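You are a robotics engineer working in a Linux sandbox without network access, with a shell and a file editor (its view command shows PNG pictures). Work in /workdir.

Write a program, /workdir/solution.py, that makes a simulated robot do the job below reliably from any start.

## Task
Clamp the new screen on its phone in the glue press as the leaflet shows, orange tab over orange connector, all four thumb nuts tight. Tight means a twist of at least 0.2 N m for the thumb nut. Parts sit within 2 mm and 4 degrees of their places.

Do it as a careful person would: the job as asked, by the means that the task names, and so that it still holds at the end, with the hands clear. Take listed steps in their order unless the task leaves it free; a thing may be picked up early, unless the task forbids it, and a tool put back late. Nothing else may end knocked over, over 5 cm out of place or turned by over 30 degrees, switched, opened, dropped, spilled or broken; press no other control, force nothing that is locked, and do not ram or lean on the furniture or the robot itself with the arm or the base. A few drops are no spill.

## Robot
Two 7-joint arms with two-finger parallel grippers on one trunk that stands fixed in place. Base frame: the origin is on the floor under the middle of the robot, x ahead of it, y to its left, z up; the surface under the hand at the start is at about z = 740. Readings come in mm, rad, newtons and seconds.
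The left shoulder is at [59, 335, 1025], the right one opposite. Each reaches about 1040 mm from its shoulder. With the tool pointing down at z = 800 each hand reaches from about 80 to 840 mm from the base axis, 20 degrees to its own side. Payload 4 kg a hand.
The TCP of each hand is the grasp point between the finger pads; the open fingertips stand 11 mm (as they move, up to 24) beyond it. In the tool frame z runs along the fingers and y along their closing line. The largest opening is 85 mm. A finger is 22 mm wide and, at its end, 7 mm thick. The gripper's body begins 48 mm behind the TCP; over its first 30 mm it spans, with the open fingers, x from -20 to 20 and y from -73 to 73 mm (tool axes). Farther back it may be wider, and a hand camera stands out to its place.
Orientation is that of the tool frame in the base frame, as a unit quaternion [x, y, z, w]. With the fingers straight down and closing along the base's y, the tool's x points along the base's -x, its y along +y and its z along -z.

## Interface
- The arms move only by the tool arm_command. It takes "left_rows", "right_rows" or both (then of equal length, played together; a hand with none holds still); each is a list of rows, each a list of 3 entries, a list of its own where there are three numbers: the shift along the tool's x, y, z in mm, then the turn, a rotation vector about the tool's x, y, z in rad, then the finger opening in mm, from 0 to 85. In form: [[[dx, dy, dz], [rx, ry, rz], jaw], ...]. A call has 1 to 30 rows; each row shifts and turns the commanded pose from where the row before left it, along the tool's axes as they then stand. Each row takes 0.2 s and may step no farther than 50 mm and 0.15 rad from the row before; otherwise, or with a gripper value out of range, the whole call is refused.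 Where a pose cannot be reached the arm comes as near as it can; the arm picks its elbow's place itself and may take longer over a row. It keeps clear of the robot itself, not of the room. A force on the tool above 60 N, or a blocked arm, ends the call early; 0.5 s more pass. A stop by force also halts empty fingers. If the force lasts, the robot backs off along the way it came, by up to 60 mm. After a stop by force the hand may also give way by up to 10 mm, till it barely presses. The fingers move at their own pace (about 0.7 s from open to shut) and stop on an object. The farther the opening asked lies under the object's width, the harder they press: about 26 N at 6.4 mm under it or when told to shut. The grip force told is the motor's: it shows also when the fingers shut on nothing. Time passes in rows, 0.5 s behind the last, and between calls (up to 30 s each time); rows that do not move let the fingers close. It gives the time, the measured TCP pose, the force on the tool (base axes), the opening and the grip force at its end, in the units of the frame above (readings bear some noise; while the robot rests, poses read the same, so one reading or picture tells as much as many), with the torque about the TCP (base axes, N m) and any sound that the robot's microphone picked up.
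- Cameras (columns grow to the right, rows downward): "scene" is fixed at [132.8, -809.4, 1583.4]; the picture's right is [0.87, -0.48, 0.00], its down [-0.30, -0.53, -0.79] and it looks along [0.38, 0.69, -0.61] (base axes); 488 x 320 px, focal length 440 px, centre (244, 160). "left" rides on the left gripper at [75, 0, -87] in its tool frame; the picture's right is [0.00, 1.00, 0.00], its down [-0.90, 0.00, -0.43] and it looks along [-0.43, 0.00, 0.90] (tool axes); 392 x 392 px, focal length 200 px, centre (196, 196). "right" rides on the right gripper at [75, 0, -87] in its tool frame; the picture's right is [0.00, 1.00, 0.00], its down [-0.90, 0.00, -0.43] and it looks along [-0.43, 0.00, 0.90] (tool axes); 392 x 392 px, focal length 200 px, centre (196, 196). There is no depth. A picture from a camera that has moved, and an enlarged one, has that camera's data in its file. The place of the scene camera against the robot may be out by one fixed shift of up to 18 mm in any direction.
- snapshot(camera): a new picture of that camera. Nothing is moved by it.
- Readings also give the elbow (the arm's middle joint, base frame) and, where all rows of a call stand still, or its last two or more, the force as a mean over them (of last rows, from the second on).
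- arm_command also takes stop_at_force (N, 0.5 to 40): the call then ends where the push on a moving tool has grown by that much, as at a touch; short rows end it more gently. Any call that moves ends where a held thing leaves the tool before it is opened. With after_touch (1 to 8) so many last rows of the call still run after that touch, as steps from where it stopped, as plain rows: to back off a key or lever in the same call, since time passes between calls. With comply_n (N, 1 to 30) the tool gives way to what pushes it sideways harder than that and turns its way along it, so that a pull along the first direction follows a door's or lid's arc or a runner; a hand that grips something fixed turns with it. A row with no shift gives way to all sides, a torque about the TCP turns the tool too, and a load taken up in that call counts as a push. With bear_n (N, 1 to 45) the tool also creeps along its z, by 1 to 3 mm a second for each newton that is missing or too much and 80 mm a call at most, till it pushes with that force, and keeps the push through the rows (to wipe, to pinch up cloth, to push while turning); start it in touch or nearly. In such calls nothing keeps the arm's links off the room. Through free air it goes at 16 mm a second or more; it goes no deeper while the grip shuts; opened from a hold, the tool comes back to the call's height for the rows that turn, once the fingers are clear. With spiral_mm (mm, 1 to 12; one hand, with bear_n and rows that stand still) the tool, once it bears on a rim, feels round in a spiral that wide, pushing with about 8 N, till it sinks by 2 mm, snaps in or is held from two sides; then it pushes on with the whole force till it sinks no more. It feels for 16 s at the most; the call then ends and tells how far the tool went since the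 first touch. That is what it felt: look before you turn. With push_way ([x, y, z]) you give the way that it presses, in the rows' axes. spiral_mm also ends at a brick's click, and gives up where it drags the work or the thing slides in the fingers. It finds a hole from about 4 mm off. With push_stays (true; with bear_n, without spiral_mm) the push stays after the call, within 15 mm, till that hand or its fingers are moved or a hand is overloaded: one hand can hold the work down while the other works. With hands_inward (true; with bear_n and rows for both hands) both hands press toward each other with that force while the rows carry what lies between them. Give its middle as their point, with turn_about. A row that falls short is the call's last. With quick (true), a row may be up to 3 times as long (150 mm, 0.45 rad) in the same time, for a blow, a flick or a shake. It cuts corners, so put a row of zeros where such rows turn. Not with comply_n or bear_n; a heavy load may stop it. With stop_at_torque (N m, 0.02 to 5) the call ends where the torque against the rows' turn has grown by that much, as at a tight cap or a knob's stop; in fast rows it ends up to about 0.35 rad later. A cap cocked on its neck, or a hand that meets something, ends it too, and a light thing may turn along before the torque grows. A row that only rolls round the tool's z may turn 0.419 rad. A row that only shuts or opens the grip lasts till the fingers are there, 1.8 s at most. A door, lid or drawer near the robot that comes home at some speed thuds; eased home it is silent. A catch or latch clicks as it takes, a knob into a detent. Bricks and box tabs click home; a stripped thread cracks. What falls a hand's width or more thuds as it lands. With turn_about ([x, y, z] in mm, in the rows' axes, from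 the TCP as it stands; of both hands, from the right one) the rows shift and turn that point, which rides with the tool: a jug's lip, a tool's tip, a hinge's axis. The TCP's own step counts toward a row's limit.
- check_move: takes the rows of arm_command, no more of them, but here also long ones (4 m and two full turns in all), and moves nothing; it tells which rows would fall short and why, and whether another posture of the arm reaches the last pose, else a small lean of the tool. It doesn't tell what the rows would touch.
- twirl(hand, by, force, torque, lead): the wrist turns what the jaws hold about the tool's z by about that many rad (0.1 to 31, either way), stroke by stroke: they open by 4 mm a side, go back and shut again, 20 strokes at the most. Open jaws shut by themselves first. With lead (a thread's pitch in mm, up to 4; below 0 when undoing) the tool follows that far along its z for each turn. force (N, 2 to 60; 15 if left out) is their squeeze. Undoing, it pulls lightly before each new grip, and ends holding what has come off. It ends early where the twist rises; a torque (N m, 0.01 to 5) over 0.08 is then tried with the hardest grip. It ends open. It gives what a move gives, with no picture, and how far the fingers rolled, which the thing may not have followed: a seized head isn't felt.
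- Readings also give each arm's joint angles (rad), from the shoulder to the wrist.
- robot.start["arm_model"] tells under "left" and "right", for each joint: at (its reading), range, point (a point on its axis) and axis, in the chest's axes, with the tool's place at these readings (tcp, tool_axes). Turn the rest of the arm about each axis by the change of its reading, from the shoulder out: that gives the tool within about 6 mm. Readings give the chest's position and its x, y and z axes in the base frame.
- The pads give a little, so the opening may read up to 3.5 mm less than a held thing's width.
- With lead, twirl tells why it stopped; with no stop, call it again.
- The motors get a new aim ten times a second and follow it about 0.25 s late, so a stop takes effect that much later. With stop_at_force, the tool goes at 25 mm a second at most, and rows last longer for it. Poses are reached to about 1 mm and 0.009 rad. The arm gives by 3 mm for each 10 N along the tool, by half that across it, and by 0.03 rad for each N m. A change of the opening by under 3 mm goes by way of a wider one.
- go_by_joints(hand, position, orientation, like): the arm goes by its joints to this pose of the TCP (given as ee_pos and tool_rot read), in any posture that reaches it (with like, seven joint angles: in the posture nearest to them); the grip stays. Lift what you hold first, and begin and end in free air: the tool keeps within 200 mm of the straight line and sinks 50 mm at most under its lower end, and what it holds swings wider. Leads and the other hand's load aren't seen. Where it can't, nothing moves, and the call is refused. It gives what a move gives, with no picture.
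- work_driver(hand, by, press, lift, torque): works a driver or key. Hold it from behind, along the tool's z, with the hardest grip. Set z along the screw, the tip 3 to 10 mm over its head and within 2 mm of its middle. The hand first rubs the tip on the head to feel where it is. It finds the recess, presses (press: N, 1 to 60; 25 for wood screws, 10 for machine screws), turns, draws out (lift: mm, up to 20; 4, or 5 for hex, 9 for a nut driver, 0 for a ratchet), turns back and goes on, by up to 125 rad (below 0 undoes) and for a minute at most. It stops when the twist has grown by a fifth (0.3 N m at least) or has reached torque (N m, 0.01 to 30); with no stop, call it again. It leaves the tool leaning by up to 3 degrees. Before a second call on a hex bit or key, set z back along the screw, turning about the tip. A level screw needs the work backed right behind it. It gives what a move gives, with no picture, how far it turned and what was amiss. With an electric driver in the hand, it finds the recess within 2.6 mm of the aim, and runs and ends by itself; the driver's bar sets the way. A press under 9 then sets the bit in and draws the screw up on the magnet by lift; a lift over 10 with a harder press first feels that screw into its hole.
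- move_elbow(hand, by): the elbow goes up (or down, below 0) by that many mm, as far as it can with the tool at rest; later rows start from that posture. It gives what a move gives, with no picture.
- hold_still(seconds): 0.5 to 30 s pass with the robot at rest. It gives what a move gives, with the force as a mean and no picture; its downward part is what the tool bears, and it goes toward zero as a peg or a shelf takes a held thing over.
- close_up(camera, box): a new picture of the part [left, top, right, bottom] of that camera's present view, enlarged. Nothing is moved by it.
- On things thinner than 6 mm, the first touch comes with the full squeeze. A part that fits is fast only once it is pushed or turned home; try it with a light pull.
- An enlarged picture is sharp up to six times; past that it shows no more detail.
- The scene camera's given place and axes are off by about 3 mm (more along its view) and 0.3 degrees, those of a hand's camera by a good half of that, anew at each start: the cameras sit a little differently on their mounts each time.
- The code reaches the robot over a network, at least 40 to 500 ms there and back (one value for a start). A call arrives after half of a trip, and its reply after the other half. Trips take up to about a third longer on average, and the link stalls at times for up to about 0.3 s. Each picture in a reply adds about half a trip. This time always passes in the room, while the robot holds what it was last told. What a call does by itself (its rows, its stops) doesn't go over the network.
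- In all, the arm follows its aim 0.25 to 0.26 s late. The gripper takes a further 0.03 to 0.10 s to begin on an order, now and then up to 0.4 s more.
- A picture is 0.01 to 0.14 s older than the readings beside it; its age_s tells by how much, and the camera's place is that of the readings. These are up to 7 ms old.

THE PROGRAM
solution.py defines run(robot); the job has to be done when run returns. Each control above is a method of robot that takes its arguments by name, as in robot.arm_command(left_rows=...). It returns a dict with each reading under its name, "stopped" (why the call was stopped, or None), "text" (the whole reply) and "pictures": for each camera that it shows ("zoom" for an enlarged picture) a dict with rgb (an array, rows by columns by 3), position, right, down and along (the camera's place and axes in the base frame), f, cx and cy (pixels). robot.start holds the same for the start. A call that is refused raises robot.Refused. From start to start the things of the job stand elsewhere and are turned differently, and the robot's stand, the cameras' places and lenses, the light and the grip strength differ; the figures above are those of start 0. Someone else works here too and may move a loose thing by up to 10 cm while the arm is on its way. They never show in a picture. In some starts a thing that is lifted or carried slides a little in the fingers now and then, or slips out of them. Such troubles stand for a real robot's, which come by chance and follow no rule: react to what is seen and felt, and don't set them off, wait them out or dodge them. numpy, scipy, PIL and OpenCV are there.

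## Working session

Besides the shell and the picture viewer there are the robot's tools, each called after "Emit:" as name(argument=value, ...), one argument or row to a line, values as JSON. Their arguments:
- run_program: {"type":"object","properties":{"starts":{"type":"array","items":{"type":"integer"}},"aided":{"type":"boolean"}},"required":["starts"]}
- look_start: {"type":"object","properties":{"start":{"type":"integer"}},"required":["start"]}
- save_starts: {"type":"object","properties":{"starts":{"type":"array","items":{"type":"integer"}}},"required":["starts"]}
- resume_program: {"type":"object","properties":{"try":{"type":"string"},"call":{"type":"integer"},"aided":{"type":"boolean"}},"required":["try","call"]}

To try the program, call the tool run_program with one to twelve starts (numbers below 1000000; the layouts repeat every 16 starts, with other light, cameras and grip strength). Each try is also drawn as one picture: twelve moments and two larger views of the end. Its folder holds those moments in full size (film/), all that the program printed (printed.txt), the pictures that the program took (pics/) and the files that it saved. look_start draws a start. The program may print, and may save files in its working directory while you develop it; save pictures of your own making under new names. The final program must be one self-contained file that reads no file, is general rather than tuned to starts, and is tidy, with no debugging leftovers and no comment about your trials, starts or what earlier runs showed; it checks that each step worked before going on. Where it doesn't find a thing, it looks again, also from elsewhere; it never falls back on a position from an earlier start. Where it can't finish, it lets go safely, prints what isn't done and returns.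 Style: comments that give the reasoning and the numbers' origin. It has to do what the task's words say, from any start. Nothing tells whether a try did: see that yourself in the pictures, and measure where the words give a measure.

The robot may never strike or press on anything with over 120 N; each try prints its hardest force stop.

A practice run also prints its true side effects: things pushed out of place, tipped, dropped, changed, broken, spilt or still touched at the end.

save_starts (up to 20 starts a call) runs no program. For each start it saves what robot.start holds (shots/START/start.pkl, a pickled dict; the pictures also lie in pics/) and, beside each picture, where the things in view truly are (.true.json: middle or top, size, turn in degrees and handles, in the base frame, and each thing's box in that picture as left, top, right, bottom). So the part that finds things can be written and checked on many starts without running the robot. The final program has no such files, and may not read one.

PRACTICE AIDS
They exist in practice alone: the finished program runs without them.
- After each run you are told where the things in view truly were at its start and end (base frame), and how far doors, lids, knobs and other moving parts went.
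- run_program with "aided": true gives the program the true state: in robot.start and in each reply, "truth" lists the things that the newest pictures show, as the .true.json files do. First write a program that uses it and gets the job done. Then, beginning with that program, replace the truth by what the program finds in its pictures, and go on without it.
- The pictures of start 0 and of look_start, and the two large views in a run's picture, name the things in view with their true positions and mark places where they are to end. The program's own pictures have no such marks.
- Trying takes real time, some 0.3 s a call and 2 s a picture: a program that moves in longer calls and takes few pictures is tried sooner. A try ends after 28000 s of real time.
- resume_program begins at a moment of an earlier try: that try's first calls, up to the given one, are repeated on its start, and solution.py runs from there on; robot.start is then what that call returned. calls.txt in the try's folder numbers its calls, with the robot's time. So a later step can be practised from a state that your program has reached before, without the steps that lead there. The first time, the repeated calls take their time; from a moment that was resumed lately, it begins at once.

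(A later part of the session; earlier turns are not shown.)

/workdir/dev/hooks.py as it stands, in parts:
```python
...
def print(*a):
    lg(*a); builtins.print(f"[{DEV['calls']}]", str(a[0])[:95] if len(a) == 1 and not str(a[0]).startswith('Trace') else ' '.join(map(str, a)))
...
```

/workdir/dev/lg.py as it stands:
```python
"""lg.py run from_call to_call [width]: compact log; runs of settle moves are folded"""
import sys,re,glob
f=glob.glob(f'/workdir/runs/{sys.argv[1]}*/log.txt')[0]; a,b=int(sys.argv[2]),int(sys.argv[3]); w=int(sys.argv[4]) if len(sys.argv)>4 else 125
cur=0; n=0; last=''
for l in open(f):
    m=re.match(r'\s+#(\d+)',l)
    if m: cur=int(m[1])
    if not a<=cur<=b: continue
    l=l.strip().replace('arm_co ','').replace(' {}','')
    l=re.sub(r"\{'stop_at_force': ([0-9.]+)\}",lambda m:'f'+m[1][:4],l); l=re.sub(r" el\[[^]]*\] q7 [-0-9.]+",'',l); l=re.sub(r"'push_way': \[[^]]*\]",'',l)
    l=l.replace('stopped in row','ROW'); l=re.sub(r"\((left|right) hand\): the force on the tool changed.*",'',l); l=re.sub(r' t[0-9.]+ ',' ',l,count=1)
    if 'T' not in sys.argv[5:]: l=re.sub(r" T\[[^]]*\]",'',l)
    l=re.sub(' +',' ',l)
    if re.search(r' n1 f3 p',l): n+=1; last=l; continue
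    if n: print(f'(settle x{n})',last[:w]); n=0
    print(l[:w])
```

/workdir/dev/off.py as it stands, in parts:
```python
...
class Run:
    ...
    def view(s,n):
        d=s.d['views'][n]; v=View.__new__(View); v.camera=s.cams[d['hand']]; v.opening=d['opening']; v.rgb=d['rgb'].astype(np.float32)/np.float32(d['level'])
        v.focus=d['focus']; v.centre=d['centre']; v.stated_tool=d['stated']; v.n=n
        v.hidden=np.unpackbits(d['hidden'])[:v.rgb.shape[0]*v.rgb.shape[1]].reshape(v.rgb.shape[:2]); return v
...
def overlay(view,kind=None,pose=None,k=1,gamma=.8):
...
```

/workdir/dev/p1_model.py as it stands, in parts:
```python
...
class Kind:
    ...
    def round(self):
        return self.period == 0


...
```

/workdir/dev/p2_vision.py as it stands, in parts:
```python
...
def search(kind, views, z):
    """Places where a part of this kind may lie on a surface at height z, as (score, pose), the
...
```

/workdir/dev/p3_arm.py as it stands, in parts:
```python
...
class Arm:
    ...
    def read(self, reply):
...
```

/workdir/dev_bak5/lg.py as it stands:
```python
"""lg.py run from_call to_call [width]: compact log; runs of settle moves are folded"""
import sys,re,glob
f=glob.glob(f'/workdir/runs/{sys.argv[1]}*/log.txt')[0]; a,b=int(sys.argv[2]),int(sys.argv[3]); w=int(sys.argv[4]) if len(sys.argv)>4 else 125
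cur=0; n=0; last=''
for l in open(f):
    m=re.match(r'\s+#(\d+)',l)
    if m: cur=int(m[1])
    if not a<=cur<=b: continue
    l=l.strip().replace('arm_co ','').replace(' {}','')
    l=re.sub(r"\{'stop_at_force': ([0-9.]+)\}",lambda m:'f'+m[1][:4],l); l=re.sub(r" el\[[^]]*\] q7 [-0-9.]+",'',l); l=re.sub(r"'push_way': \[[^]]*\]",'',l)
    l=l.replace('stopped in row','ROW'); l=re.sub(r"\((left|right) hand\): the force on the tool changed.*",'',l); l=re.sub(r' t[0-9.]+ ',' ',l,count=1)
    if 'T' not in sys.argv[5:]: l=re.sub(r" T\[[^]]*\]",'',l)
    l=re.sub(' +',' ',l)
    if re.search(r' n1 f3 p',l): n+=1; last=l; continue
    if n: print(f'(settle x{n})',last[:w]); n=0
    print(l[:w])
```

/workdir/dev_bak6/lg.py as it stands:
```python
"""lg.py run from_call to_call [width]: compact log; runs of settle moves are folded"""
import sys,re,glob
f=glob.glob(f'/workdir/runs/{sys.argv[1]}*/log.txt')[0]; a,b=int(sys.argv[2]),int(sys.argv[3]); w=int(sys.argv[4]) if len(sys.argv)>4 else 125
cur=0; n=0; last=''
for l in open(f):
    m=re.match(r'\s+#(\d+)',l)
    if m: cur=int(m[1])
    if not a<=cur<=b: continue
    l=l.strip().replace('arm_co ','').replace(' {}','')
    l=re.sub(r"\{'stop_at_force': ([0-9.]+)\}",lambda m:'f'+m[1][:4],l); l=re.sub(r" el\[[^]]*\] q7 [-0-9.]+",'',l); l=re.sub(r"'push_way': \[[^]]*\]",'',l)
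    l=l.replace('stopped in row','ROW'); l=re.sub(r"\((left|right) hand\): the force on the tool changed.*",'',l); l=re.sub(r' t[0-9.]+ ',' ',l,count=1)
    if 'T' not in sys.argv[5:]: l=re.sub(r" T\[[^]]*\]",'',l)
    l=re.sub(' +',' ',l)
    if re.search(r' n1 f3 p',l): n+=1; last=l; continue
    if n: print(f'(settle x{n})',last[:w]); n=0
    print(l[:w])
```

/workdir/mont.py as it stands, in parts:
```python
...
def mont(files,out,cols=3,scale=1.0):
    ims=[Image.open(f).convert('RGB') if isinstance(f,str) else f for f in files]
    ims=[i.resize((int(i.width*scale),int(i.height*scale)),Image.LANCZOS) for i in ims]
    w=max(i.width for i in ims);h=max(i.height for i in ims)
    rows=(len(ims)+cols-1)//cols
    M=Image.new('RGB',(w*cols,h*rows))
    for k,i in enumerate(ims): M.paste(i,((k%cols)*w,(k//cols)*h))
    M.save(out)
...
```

View /workdir/pics/m1.png

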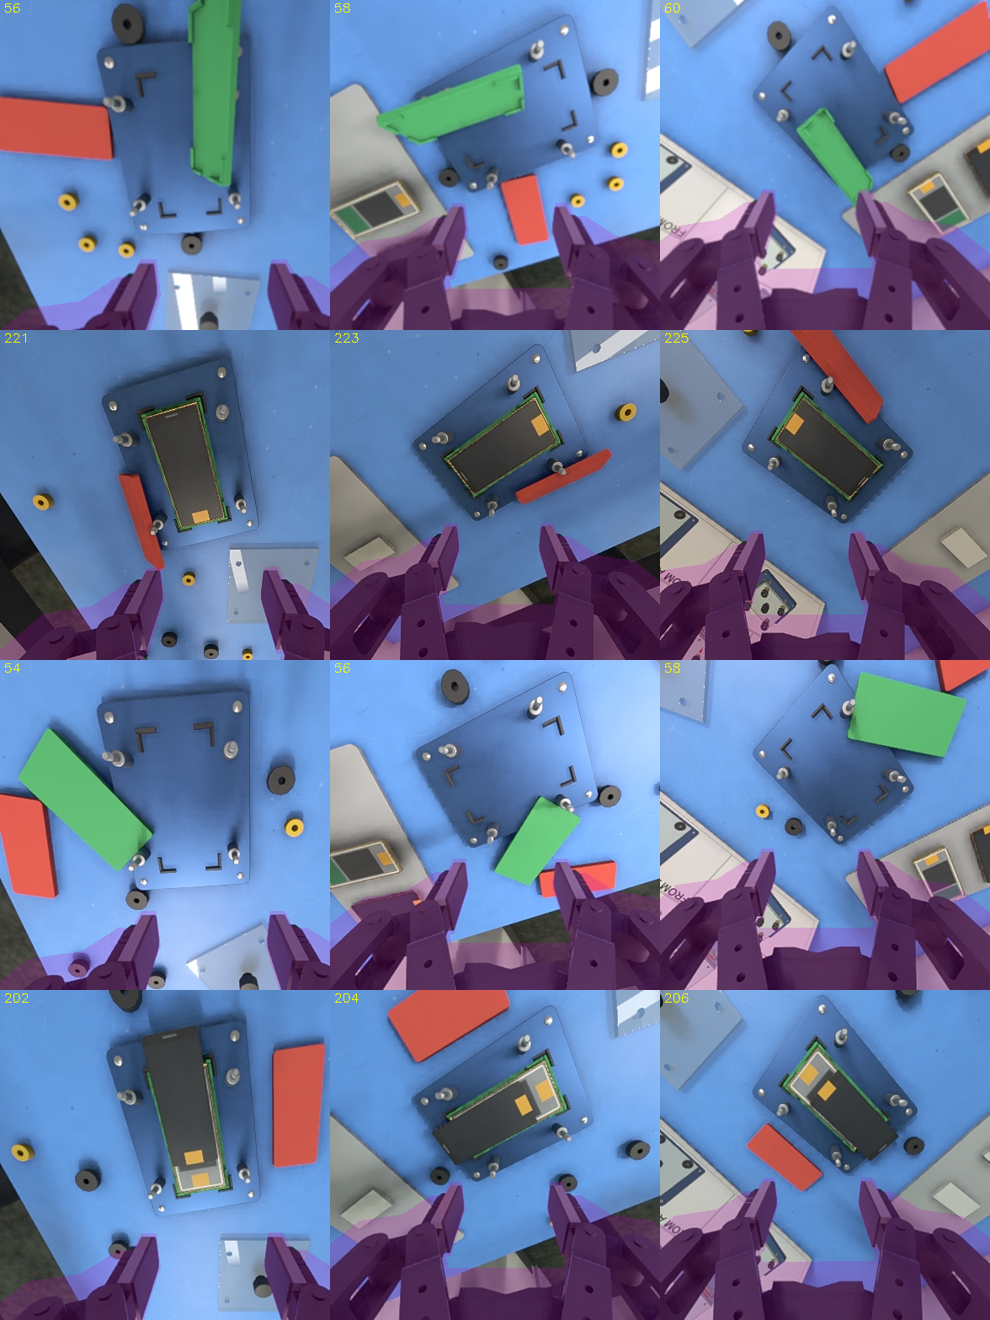

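```bash
cd /workdir && python3 - <<'E'
import re,glob,numpy as np
C=[(675,100),(625,150),(675,100),(625,100),(625,50),(725,50),(625,50),(675,100),(625,50),(675,50),(625,50),(625,50),(675,100),(525,50),(625,50),(675,100)]
for f in sorted(glob.glob('runs/0[12]*/log.txt')):
    n=int(re.search(r'start(\d+)',f)[1]); step=''; last=None; L=open(f).read().split('\n')
    for i,l in enumerate(L):
        if l.startswith('== '): step=l.split(' call')[0][3:]
        m=re.search(r'#(\d+) t([\d.]+) arm_co (\w) n(\d+) (\{.*?\}) p\[([^\]]*)\] w([\d.]+)',l)
        if m and 'left the tool' in l:
            p=np.array(m[6].split(),float); print(f[5:17].ljust(12),step[:24].ljust(24),'rel press',(p[:2]-C[n%16]).round(),'z',p[2].round(),'rows',m[4],re.search(r'row \d+',l)[0])
E
```

```text
017_start35/ 2 put the phone into the rel press [-16.  52.] z 840.0 rows 7 row 7
017_start35/ 3 lay the screen on the  rel press [-2.  2.] z 797.0 rows 3 row 3
017_start37/ 13 set the nuts on the s rel press [-109. -137.] z 856.0 rows 11 row 7
017_start45/ 1 put the mould into the rel press [14. 43.] z 835.0 rows 9 row 9
018_start49/ 6 put the plate on the s rel press [  55. -164.] z 851.0 rows 2 row 2
018_start52/ 1 put the mould into the rel press [ 54. 317.] z 837.0 rows 2 row 2
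018_start55/ 3 lay the screen on the  rel press [-111.  253.] z 776.0 rows 1 row 1
019_start72/ 1 put the mould into the rel press [ 93. 248.] z 836.0 rows 10 row 3
019_start72/ 1 put the mould into the rel press [ 74. 201.] z 836.0 rows 10 row 4
019_start73/ 3 lay the screen on the  rel press [ 1. 67.] z 834.0 rows 5 row 5
026_start75/ 1 put the mould into the rel press [-3. -0.] z 835.0 rows 2 row 2
026_start75/ 2 put the phone into the rel press [-12.  65.] z 838.0 rows 2 row 1
026_start75/ 9 put the buffers on the rel press [-69. -60.] z 853.0 rows 9 row 8
026_start77/ 3 lay the screen on the  rel press [-34. 132.] z 836.0 rows 6 row 6
026_start79/ 1 put the mould into the rel press [ 91. 260.] z 832.0 rows 2 row 2
026_start83/ 1 put the mould into the rel press [ 74. 341.] z 836.0 rows 2 row 2
026_start84/ 3 lay the screen on the  rel press [-0. 65.] z 791.0 rows 1 row 1
026_start84/ 3 lay the screen on the  rel press [-11.  66.] z 790.0 rows 1 row 1
```

```bash
cd /workdir && python3 dev/lg.py 026_start85 363 369 170 | grep -v "v\[[0-9]*, [0-9]*, [0-9]*" | tail -9; echo; python3 dev/lg.py 026_start74 252 266 170 | grep -v "v\[[0-9]*, [0-9]*, [0-9]*" | tail -22; echo; python3 dev/lg.py 026_start76 322 330 170 | grep -v "v\[[0-9]*, [0-9]*, [0-9]*" | tail -12; grep -h "^  *thumb nut\|^  *rubber" runs/026_start74/log.txt | head -8
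```

```text
fit buffer on its side v[366] [750.26 143.83 739.73] yaw 76.82 tilt [-0. -0.] share 0.47 moved [ 0.49 -0.28 0. ]
fit buffer on its side v[366] [750.37 143.68 739.73] yaw 89.53 tilt [-0. -0.] share 0.88 moved [ 0.13 -0.59 -0. ]
fit buffer on its side v[366] [750.37 143.68 739.73] yaw 89.60 tilt [-0. -0.] share 0.88 moved [-0.18 -0.57 -0. ]
fit buffer on its side v[366] [749.78 143.55 745.73] yaw 150.00 tilt [21.66 37.51] share 0.00 moved [ 0. 0. -0.]
#367 l n2 p[749. 163.4 867.4] w0.1 g29.7 F[-0.1 0.5 -0.2]
#368 l n19 f6.0 p[748.6 164.4 776.9] w0.1 g30.0 F[ 0.9 -0.8 0.9]
#369 l n9 f6.0 p[749.7 153.3 776.3] w0.1 g29.2 F[0.6 1.6 0.9] ROW 8 
TROUBLE the buffer on its side does not give way call 369
put the buffers on the studs: the buffer on its side does not give way

#253 l n6 p[504.2 247.4 960. ] w60.1 g0.1 F[-0.9 -0.1 -0.3]
#254 l n4 p[ 388.2 369.4 1000.1] w60.1 g0.0 F[-0.2 1. 0.7]
#255 r n12 p[644.4 -73.8 859.3] w35.7 g0.1 F[0. 0.4 0.3]
fit press plate v[256] [645.01 -63.51 760.58] yaw 78.78 tilt [ -0.19 -16.08] share 0.84 moved [ 0.02 -0.08 -0. ]
fit press plate v[256] [644.92 -63.55 760.41] yaw 78.92 tilt [ 0.11 -15.53] share 0.84 moved [-0.07 -0.01 -0.14]
plan press plate [645.01 -63.51] right cost -0.43 lean 0 hold [ 0. 0. 35.81] rolls 3.33 3.52
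#257 r n11 f6.0 p[645.3 -77.2 806.8] w35.7 g0.0 F[ 0.3 -0.1 0.2]
fit press plate v[256, 258] [644.98 -63.5 760.58] yaw 78.80 tilt [ -0.26 -16.08] share 0.82 moved [ 0. 0.03 -0. ]
fit press plate v[256, 258] [644.92 -63.52 760.42] yaw 78.92 tilt [ 0.06 -15.52] share 0.84 moved [-0.06 0.07 -0.15]
fit press plate v[258] [644.85 -63.46 760.51] yaw 78.85 tilt [ -0.11 -15.7 ] share 0.82 moved [-0. 0.14 -0.08]
#259 r n5 f4 p[644.9 -73.2 796.6] w35.7 g0.1 F[ 0.4 -0.2 0.4]
#260 r n1 p[644.8 -73.3 796.5] w25.1 g26.0 F[-0.2 0.1 -0.5]
#261 r n2 p[645.5 -75.7 850.7] w25.1 g25.7 F[ 0.1 0.8 -1.3]
#262 r n5 p[ 481.2 -149.9 850.2] w25.1 g25.5 F[ 0.1 -0.4 -2.5]
fit press plate v[263] [ 480.94 -150.28 812.34] yaw 89.90 tilt [-0.61 0.11] share 0.74 moved [ 0.22 0.35 -0.6 ]
#264 r n15 f6.0 p[ 482.1 -147.9 782.7] w25.1 g26.3 F[-0.4 -0.7 0.6] ROW 15 
TROUBLE the press plate has met something on its way down call 264
put the plate on the studs: the press plate has met something on its way down
#265 r n2 p[ 482. -149.5 861.6] w25.1 g26.3 F[-1.1 0. -2.3]
#266 r n3 p[ 480.3 -148.5 862.3] w25.1 g25.7 F[-0.3 -0.1 -1.9]

#322 r n4 f4 p[687.3 -23.4 792.6] w36.3 g0.0 F[ 0.8 -1. -1.2]
(settle x1) #323 r n1 f3 p[687.5 -23.4 792.9] w36.3 g0.0 F[-0.1 -1.2 -0.1]
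#324 r n1 p[687.6 -23.6 793.6] w24.8 g26.4 F[ 0.8 0.6 -0.4]
#325 r n2 p[686.5 -25.3 851.3] w24.8 g26.2 F[-0.5 -0.4 -1.9]
#326 r n5 p[518.3 110.5 852.5] w24.8 g26.7 F[-0.4 0.1 -1.9]
fit press plate v[327] [518.44 110.36 816.78] yaw 90.45 tilt [ 0.15 -0.25] share 0.73 moved [-0.4 0.43 0.21]
#328 r n15 f6.0 p[519.7 111.6 783.5] w24.8 g27.2 F[ 0.6 0.1 -0.7] ROW 15 
TROUBLE the press plate has met something on its way down call 328
put the plate on the studs: the press plate has met something on its way down
#329 r n2 p[519.6 110.3 859.4] w24.8 g25.8 F[-0.1 -0.1 -1.8]
#330 r n8 p[520.5 110.8 861. ] w24.8 g26.8 F[ 0.2 0.5 -1.3]
   rubber buffer [ 583.68 -143.82  739.71] yaw -90.08 tilt [ 0. -0.]
   rubber buffer [ 556.75 -102.32  739.71] yaw -90.08 tilt [ 0. -0.]
   rubber buffer [ 439.25 -261.65  739.71] yaw -90.08 tilt [0. 0.]
   rubber buffer [ 429.1  -220.57  739.71] yaw -90.08 tilt [0. 0.]
   thumb nut [684.36 -70.7  739.71] yaw -90.08 tilt [-0. -0.]
   thumb nut [ 531.4  -241.32  739.71] yaw -90.08 tilt [ 0. -0.]
   thumb nut [494.08 -41.31 739.71] yaw -90.08 tilt [ 0. -0.]
   thumb nut [ 581.94 -283.63  739.71] yaw -90.08 tilt [-0.  0.]
```

```bash
cd /workdir && python3 dev/lg.py 026_start76 578 600 170 | grep -v "v\[[0-9]*, [0-9]*, [0-9]*" | tail -32; cat > /tmp/s.py <<'E'
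exec(open('/workdir/dev/off.py').read().split("if __name__")[0])
ims=[]
for name,ns in (('026_start76',(581,584,590)),('026_start75',(798,)),('026_start85',(365,)),('026_start79',(376,)),('026_start74',(474,))):
    r=Run(name); have=sorted(r.d['views'])
    for n in ns:
        m=min(have,key=lambda h:abs(h-n)); ims.append(overlay(r.view(m)).resize((250,250)))
r=Run('026_start76'); n=[l['views'][-1] for l in r.log if l['kind']=='thumb nut' and len(l['views'])==2][0]; ims.append(overlay(r.view(n)).resize((250,250)))
mont(ims,'/workdir/pics/m1.png',4,1)
E
python3 /tmp/s.py
```

```text
#579 r n8 p[ 349.1 -479.5 997.9] w60.3 g0.1 F[ 0. -0.6 -0.1]
#580 l n25 p[754.8 2.1 872.4] w35.6 g0.0 F[ 0. -0.2 0.6]
#581 move_e l n0 {'hand': 'left', 'by': 21.088036475490416} p[754.8 1.8 872.7] w35.6 g0.0 F[0.3 0.9 0.9]
fit thumb nut v[582] [755.05 0.58 739.94] yaw -89.95 tilt [ 0. -0.] share 1.00 moved [ 3.24 2.43 -0. ]
plan thumb nut [755.05 0.58] left cost 2.04 lean 15 hold [-2.7 -0.72 28.34] rolls 2.27 3.85
#583 l n18 f6.0 p[755.4 4.1 785.6] w35.6 g0.1 F[0.2 0.5 0.1]
fit thumb nut v[582, 584] [755.06 0.43 739.94] yaw -89.95 tilt [ 0. -0.] share 0.79 moved [ 0.15 0.01 -0. ]
fit thumb nut v[582, 584] [754.73 1.29 735.72] yaw -89.95 tilt [0.04 0.81] share 1.00 moved [-0.71 -0.32 -4.22]
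fit thumb nut v[584] [755.02 0.33 739.67] yaw -89.95 tilt [ 0. -0.01] share 0.71 moved [ 0.1 -0.04 -0.26]
#585 l n6 f4 p[754.1 3.3 767.9] w35.6 g0.1 F[-0.2 -0.4 -1.2]
#586 l n1 p[754.3 4.6 767.9] w24.0 g26.3 F[-0.3 -0.3 -0.6]
#587 l n2 p[754.1 3.6 854.5] w24.0 g25.9 F[-0.3 -0.1 -1. ]
#588 l n12 p[718. 56.6 856.8] w24.0 g26.4 F[ 0.2 -0.5 0. ]
fit thumb nut v[589] [720.1 57.39 825.52] yaw 2.90 tilt [ 0. -0.02] share 0.91 moved [-2.1 0.02 -3.02]
#590 l n4 f6.0 p[719.8 56.1 836.9] w24.0 g26.4 F[-0.1 0.4 -0.9]
fit thumb nut v[591] [721.8 56.75 805.4 ] yaw 2.89 tilt [0.05 0.13] share 0.97 moved [-0.46 -0.13 -1.03]
#592 l n1 f6.0 p[720.2 56. 837.5] w24.0 g26.4 F[-0.1 1.3 -0.2]
```

View /workdir/pics/m1.png

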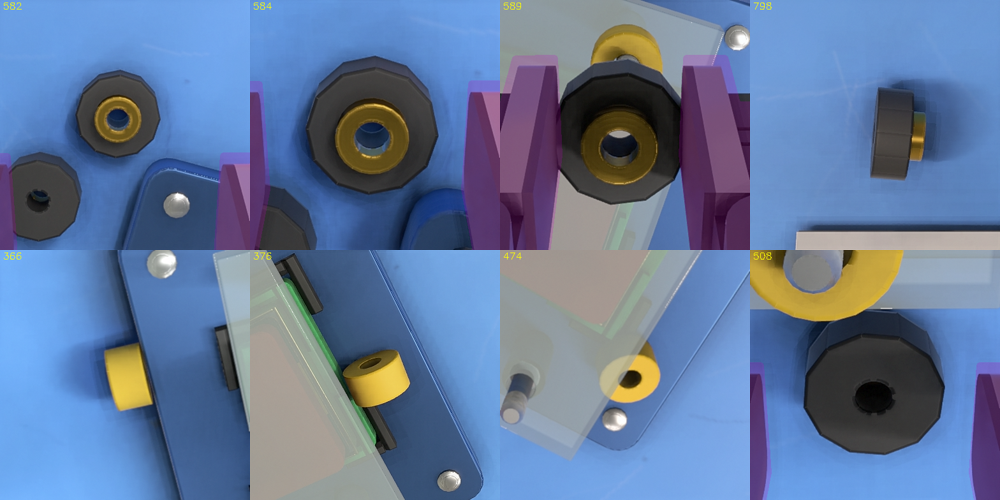

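```bash
cd /workdir; ls; ls dev; wc -l dev/p*.py; cat dev/build.py
```

```text
dev
dev_bak1
dev_bak2
dev_bak3
dev_bak4
dev_bak5
dev_bak6
mont.py
pics
runs
shots
solution.py
start0
an1.py
an2.py
an3.py
an4.py
an5.py
an6.py
base0.py
build.py
ed.py
hooks.py
layouts.py
lg.py
off.py
p1_model.py
p2_vision.py
p3_arm.py
p4_plan.py
p5_job.py
pr.sh
t1.py
t10.py
t11.py
t12.py
t13.py
t14.py
t15.py
t16.py
t17.py
t18.py
t19.py
t2.py
t20.py
t21.py
t22.py
t3.py
t4.py
t5.py
t6.py
t7.py
t8.py
t9.py
x1.py
x2.py
x3.py
x4.py
x5.py
x6.py
x7.py
x8.py
  346 dev/p1_model.py
  316 dev/p2_vision.py
  275 dev/p3_arm.py
  407 dev/p4_plan.py
  670 dev/p5_job.py
 2014 total
"""build.py final | dev [v=1] [until=N] [resume=runs/xxx:step] [extra=file]"""
import sys,pickle,base64,zlib,glob
o=dict(a.split('=') for a in sys.argv[2:])
src=''.join(open(f'/workdir/dev/{p}.py').read() for p in('p1_model','p2_vision','p3_arm','p4_plan','p5_job'))
if sys.argv[1]=='dev':
    src+=f"\nVERBOSE={o.get('v',0)}\nUNTIL={o.get('until',999)}\nRESUME=None\n"
    if 'resume' in o:
        run,step=o['resume'].split(':'); run=glob.glob(f'/workdir/runs/{run}*')[0]
        st=pickle.load(open(run+'/log.pkl','rb'))['states'][int(step)]
        src+=f"import pickle,base64,zlib\nRESUME=({step},pickle.loads(zlib.decompress(base64.b64decode({base64.b64encode(zlib.compress(pickle.dumps(st)))!r}))))\n"
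        print('resume',run,'call',st['calls'])
    if 'extra' in o: src+=open(o['extra']).read()
    src+=open('/workdir/dev/hooks.py').read()
open('/workdir/solution.py','w').write(src)
compile(src,'solution.py','exec')
print(len(src.splitlines()),'lines')
```

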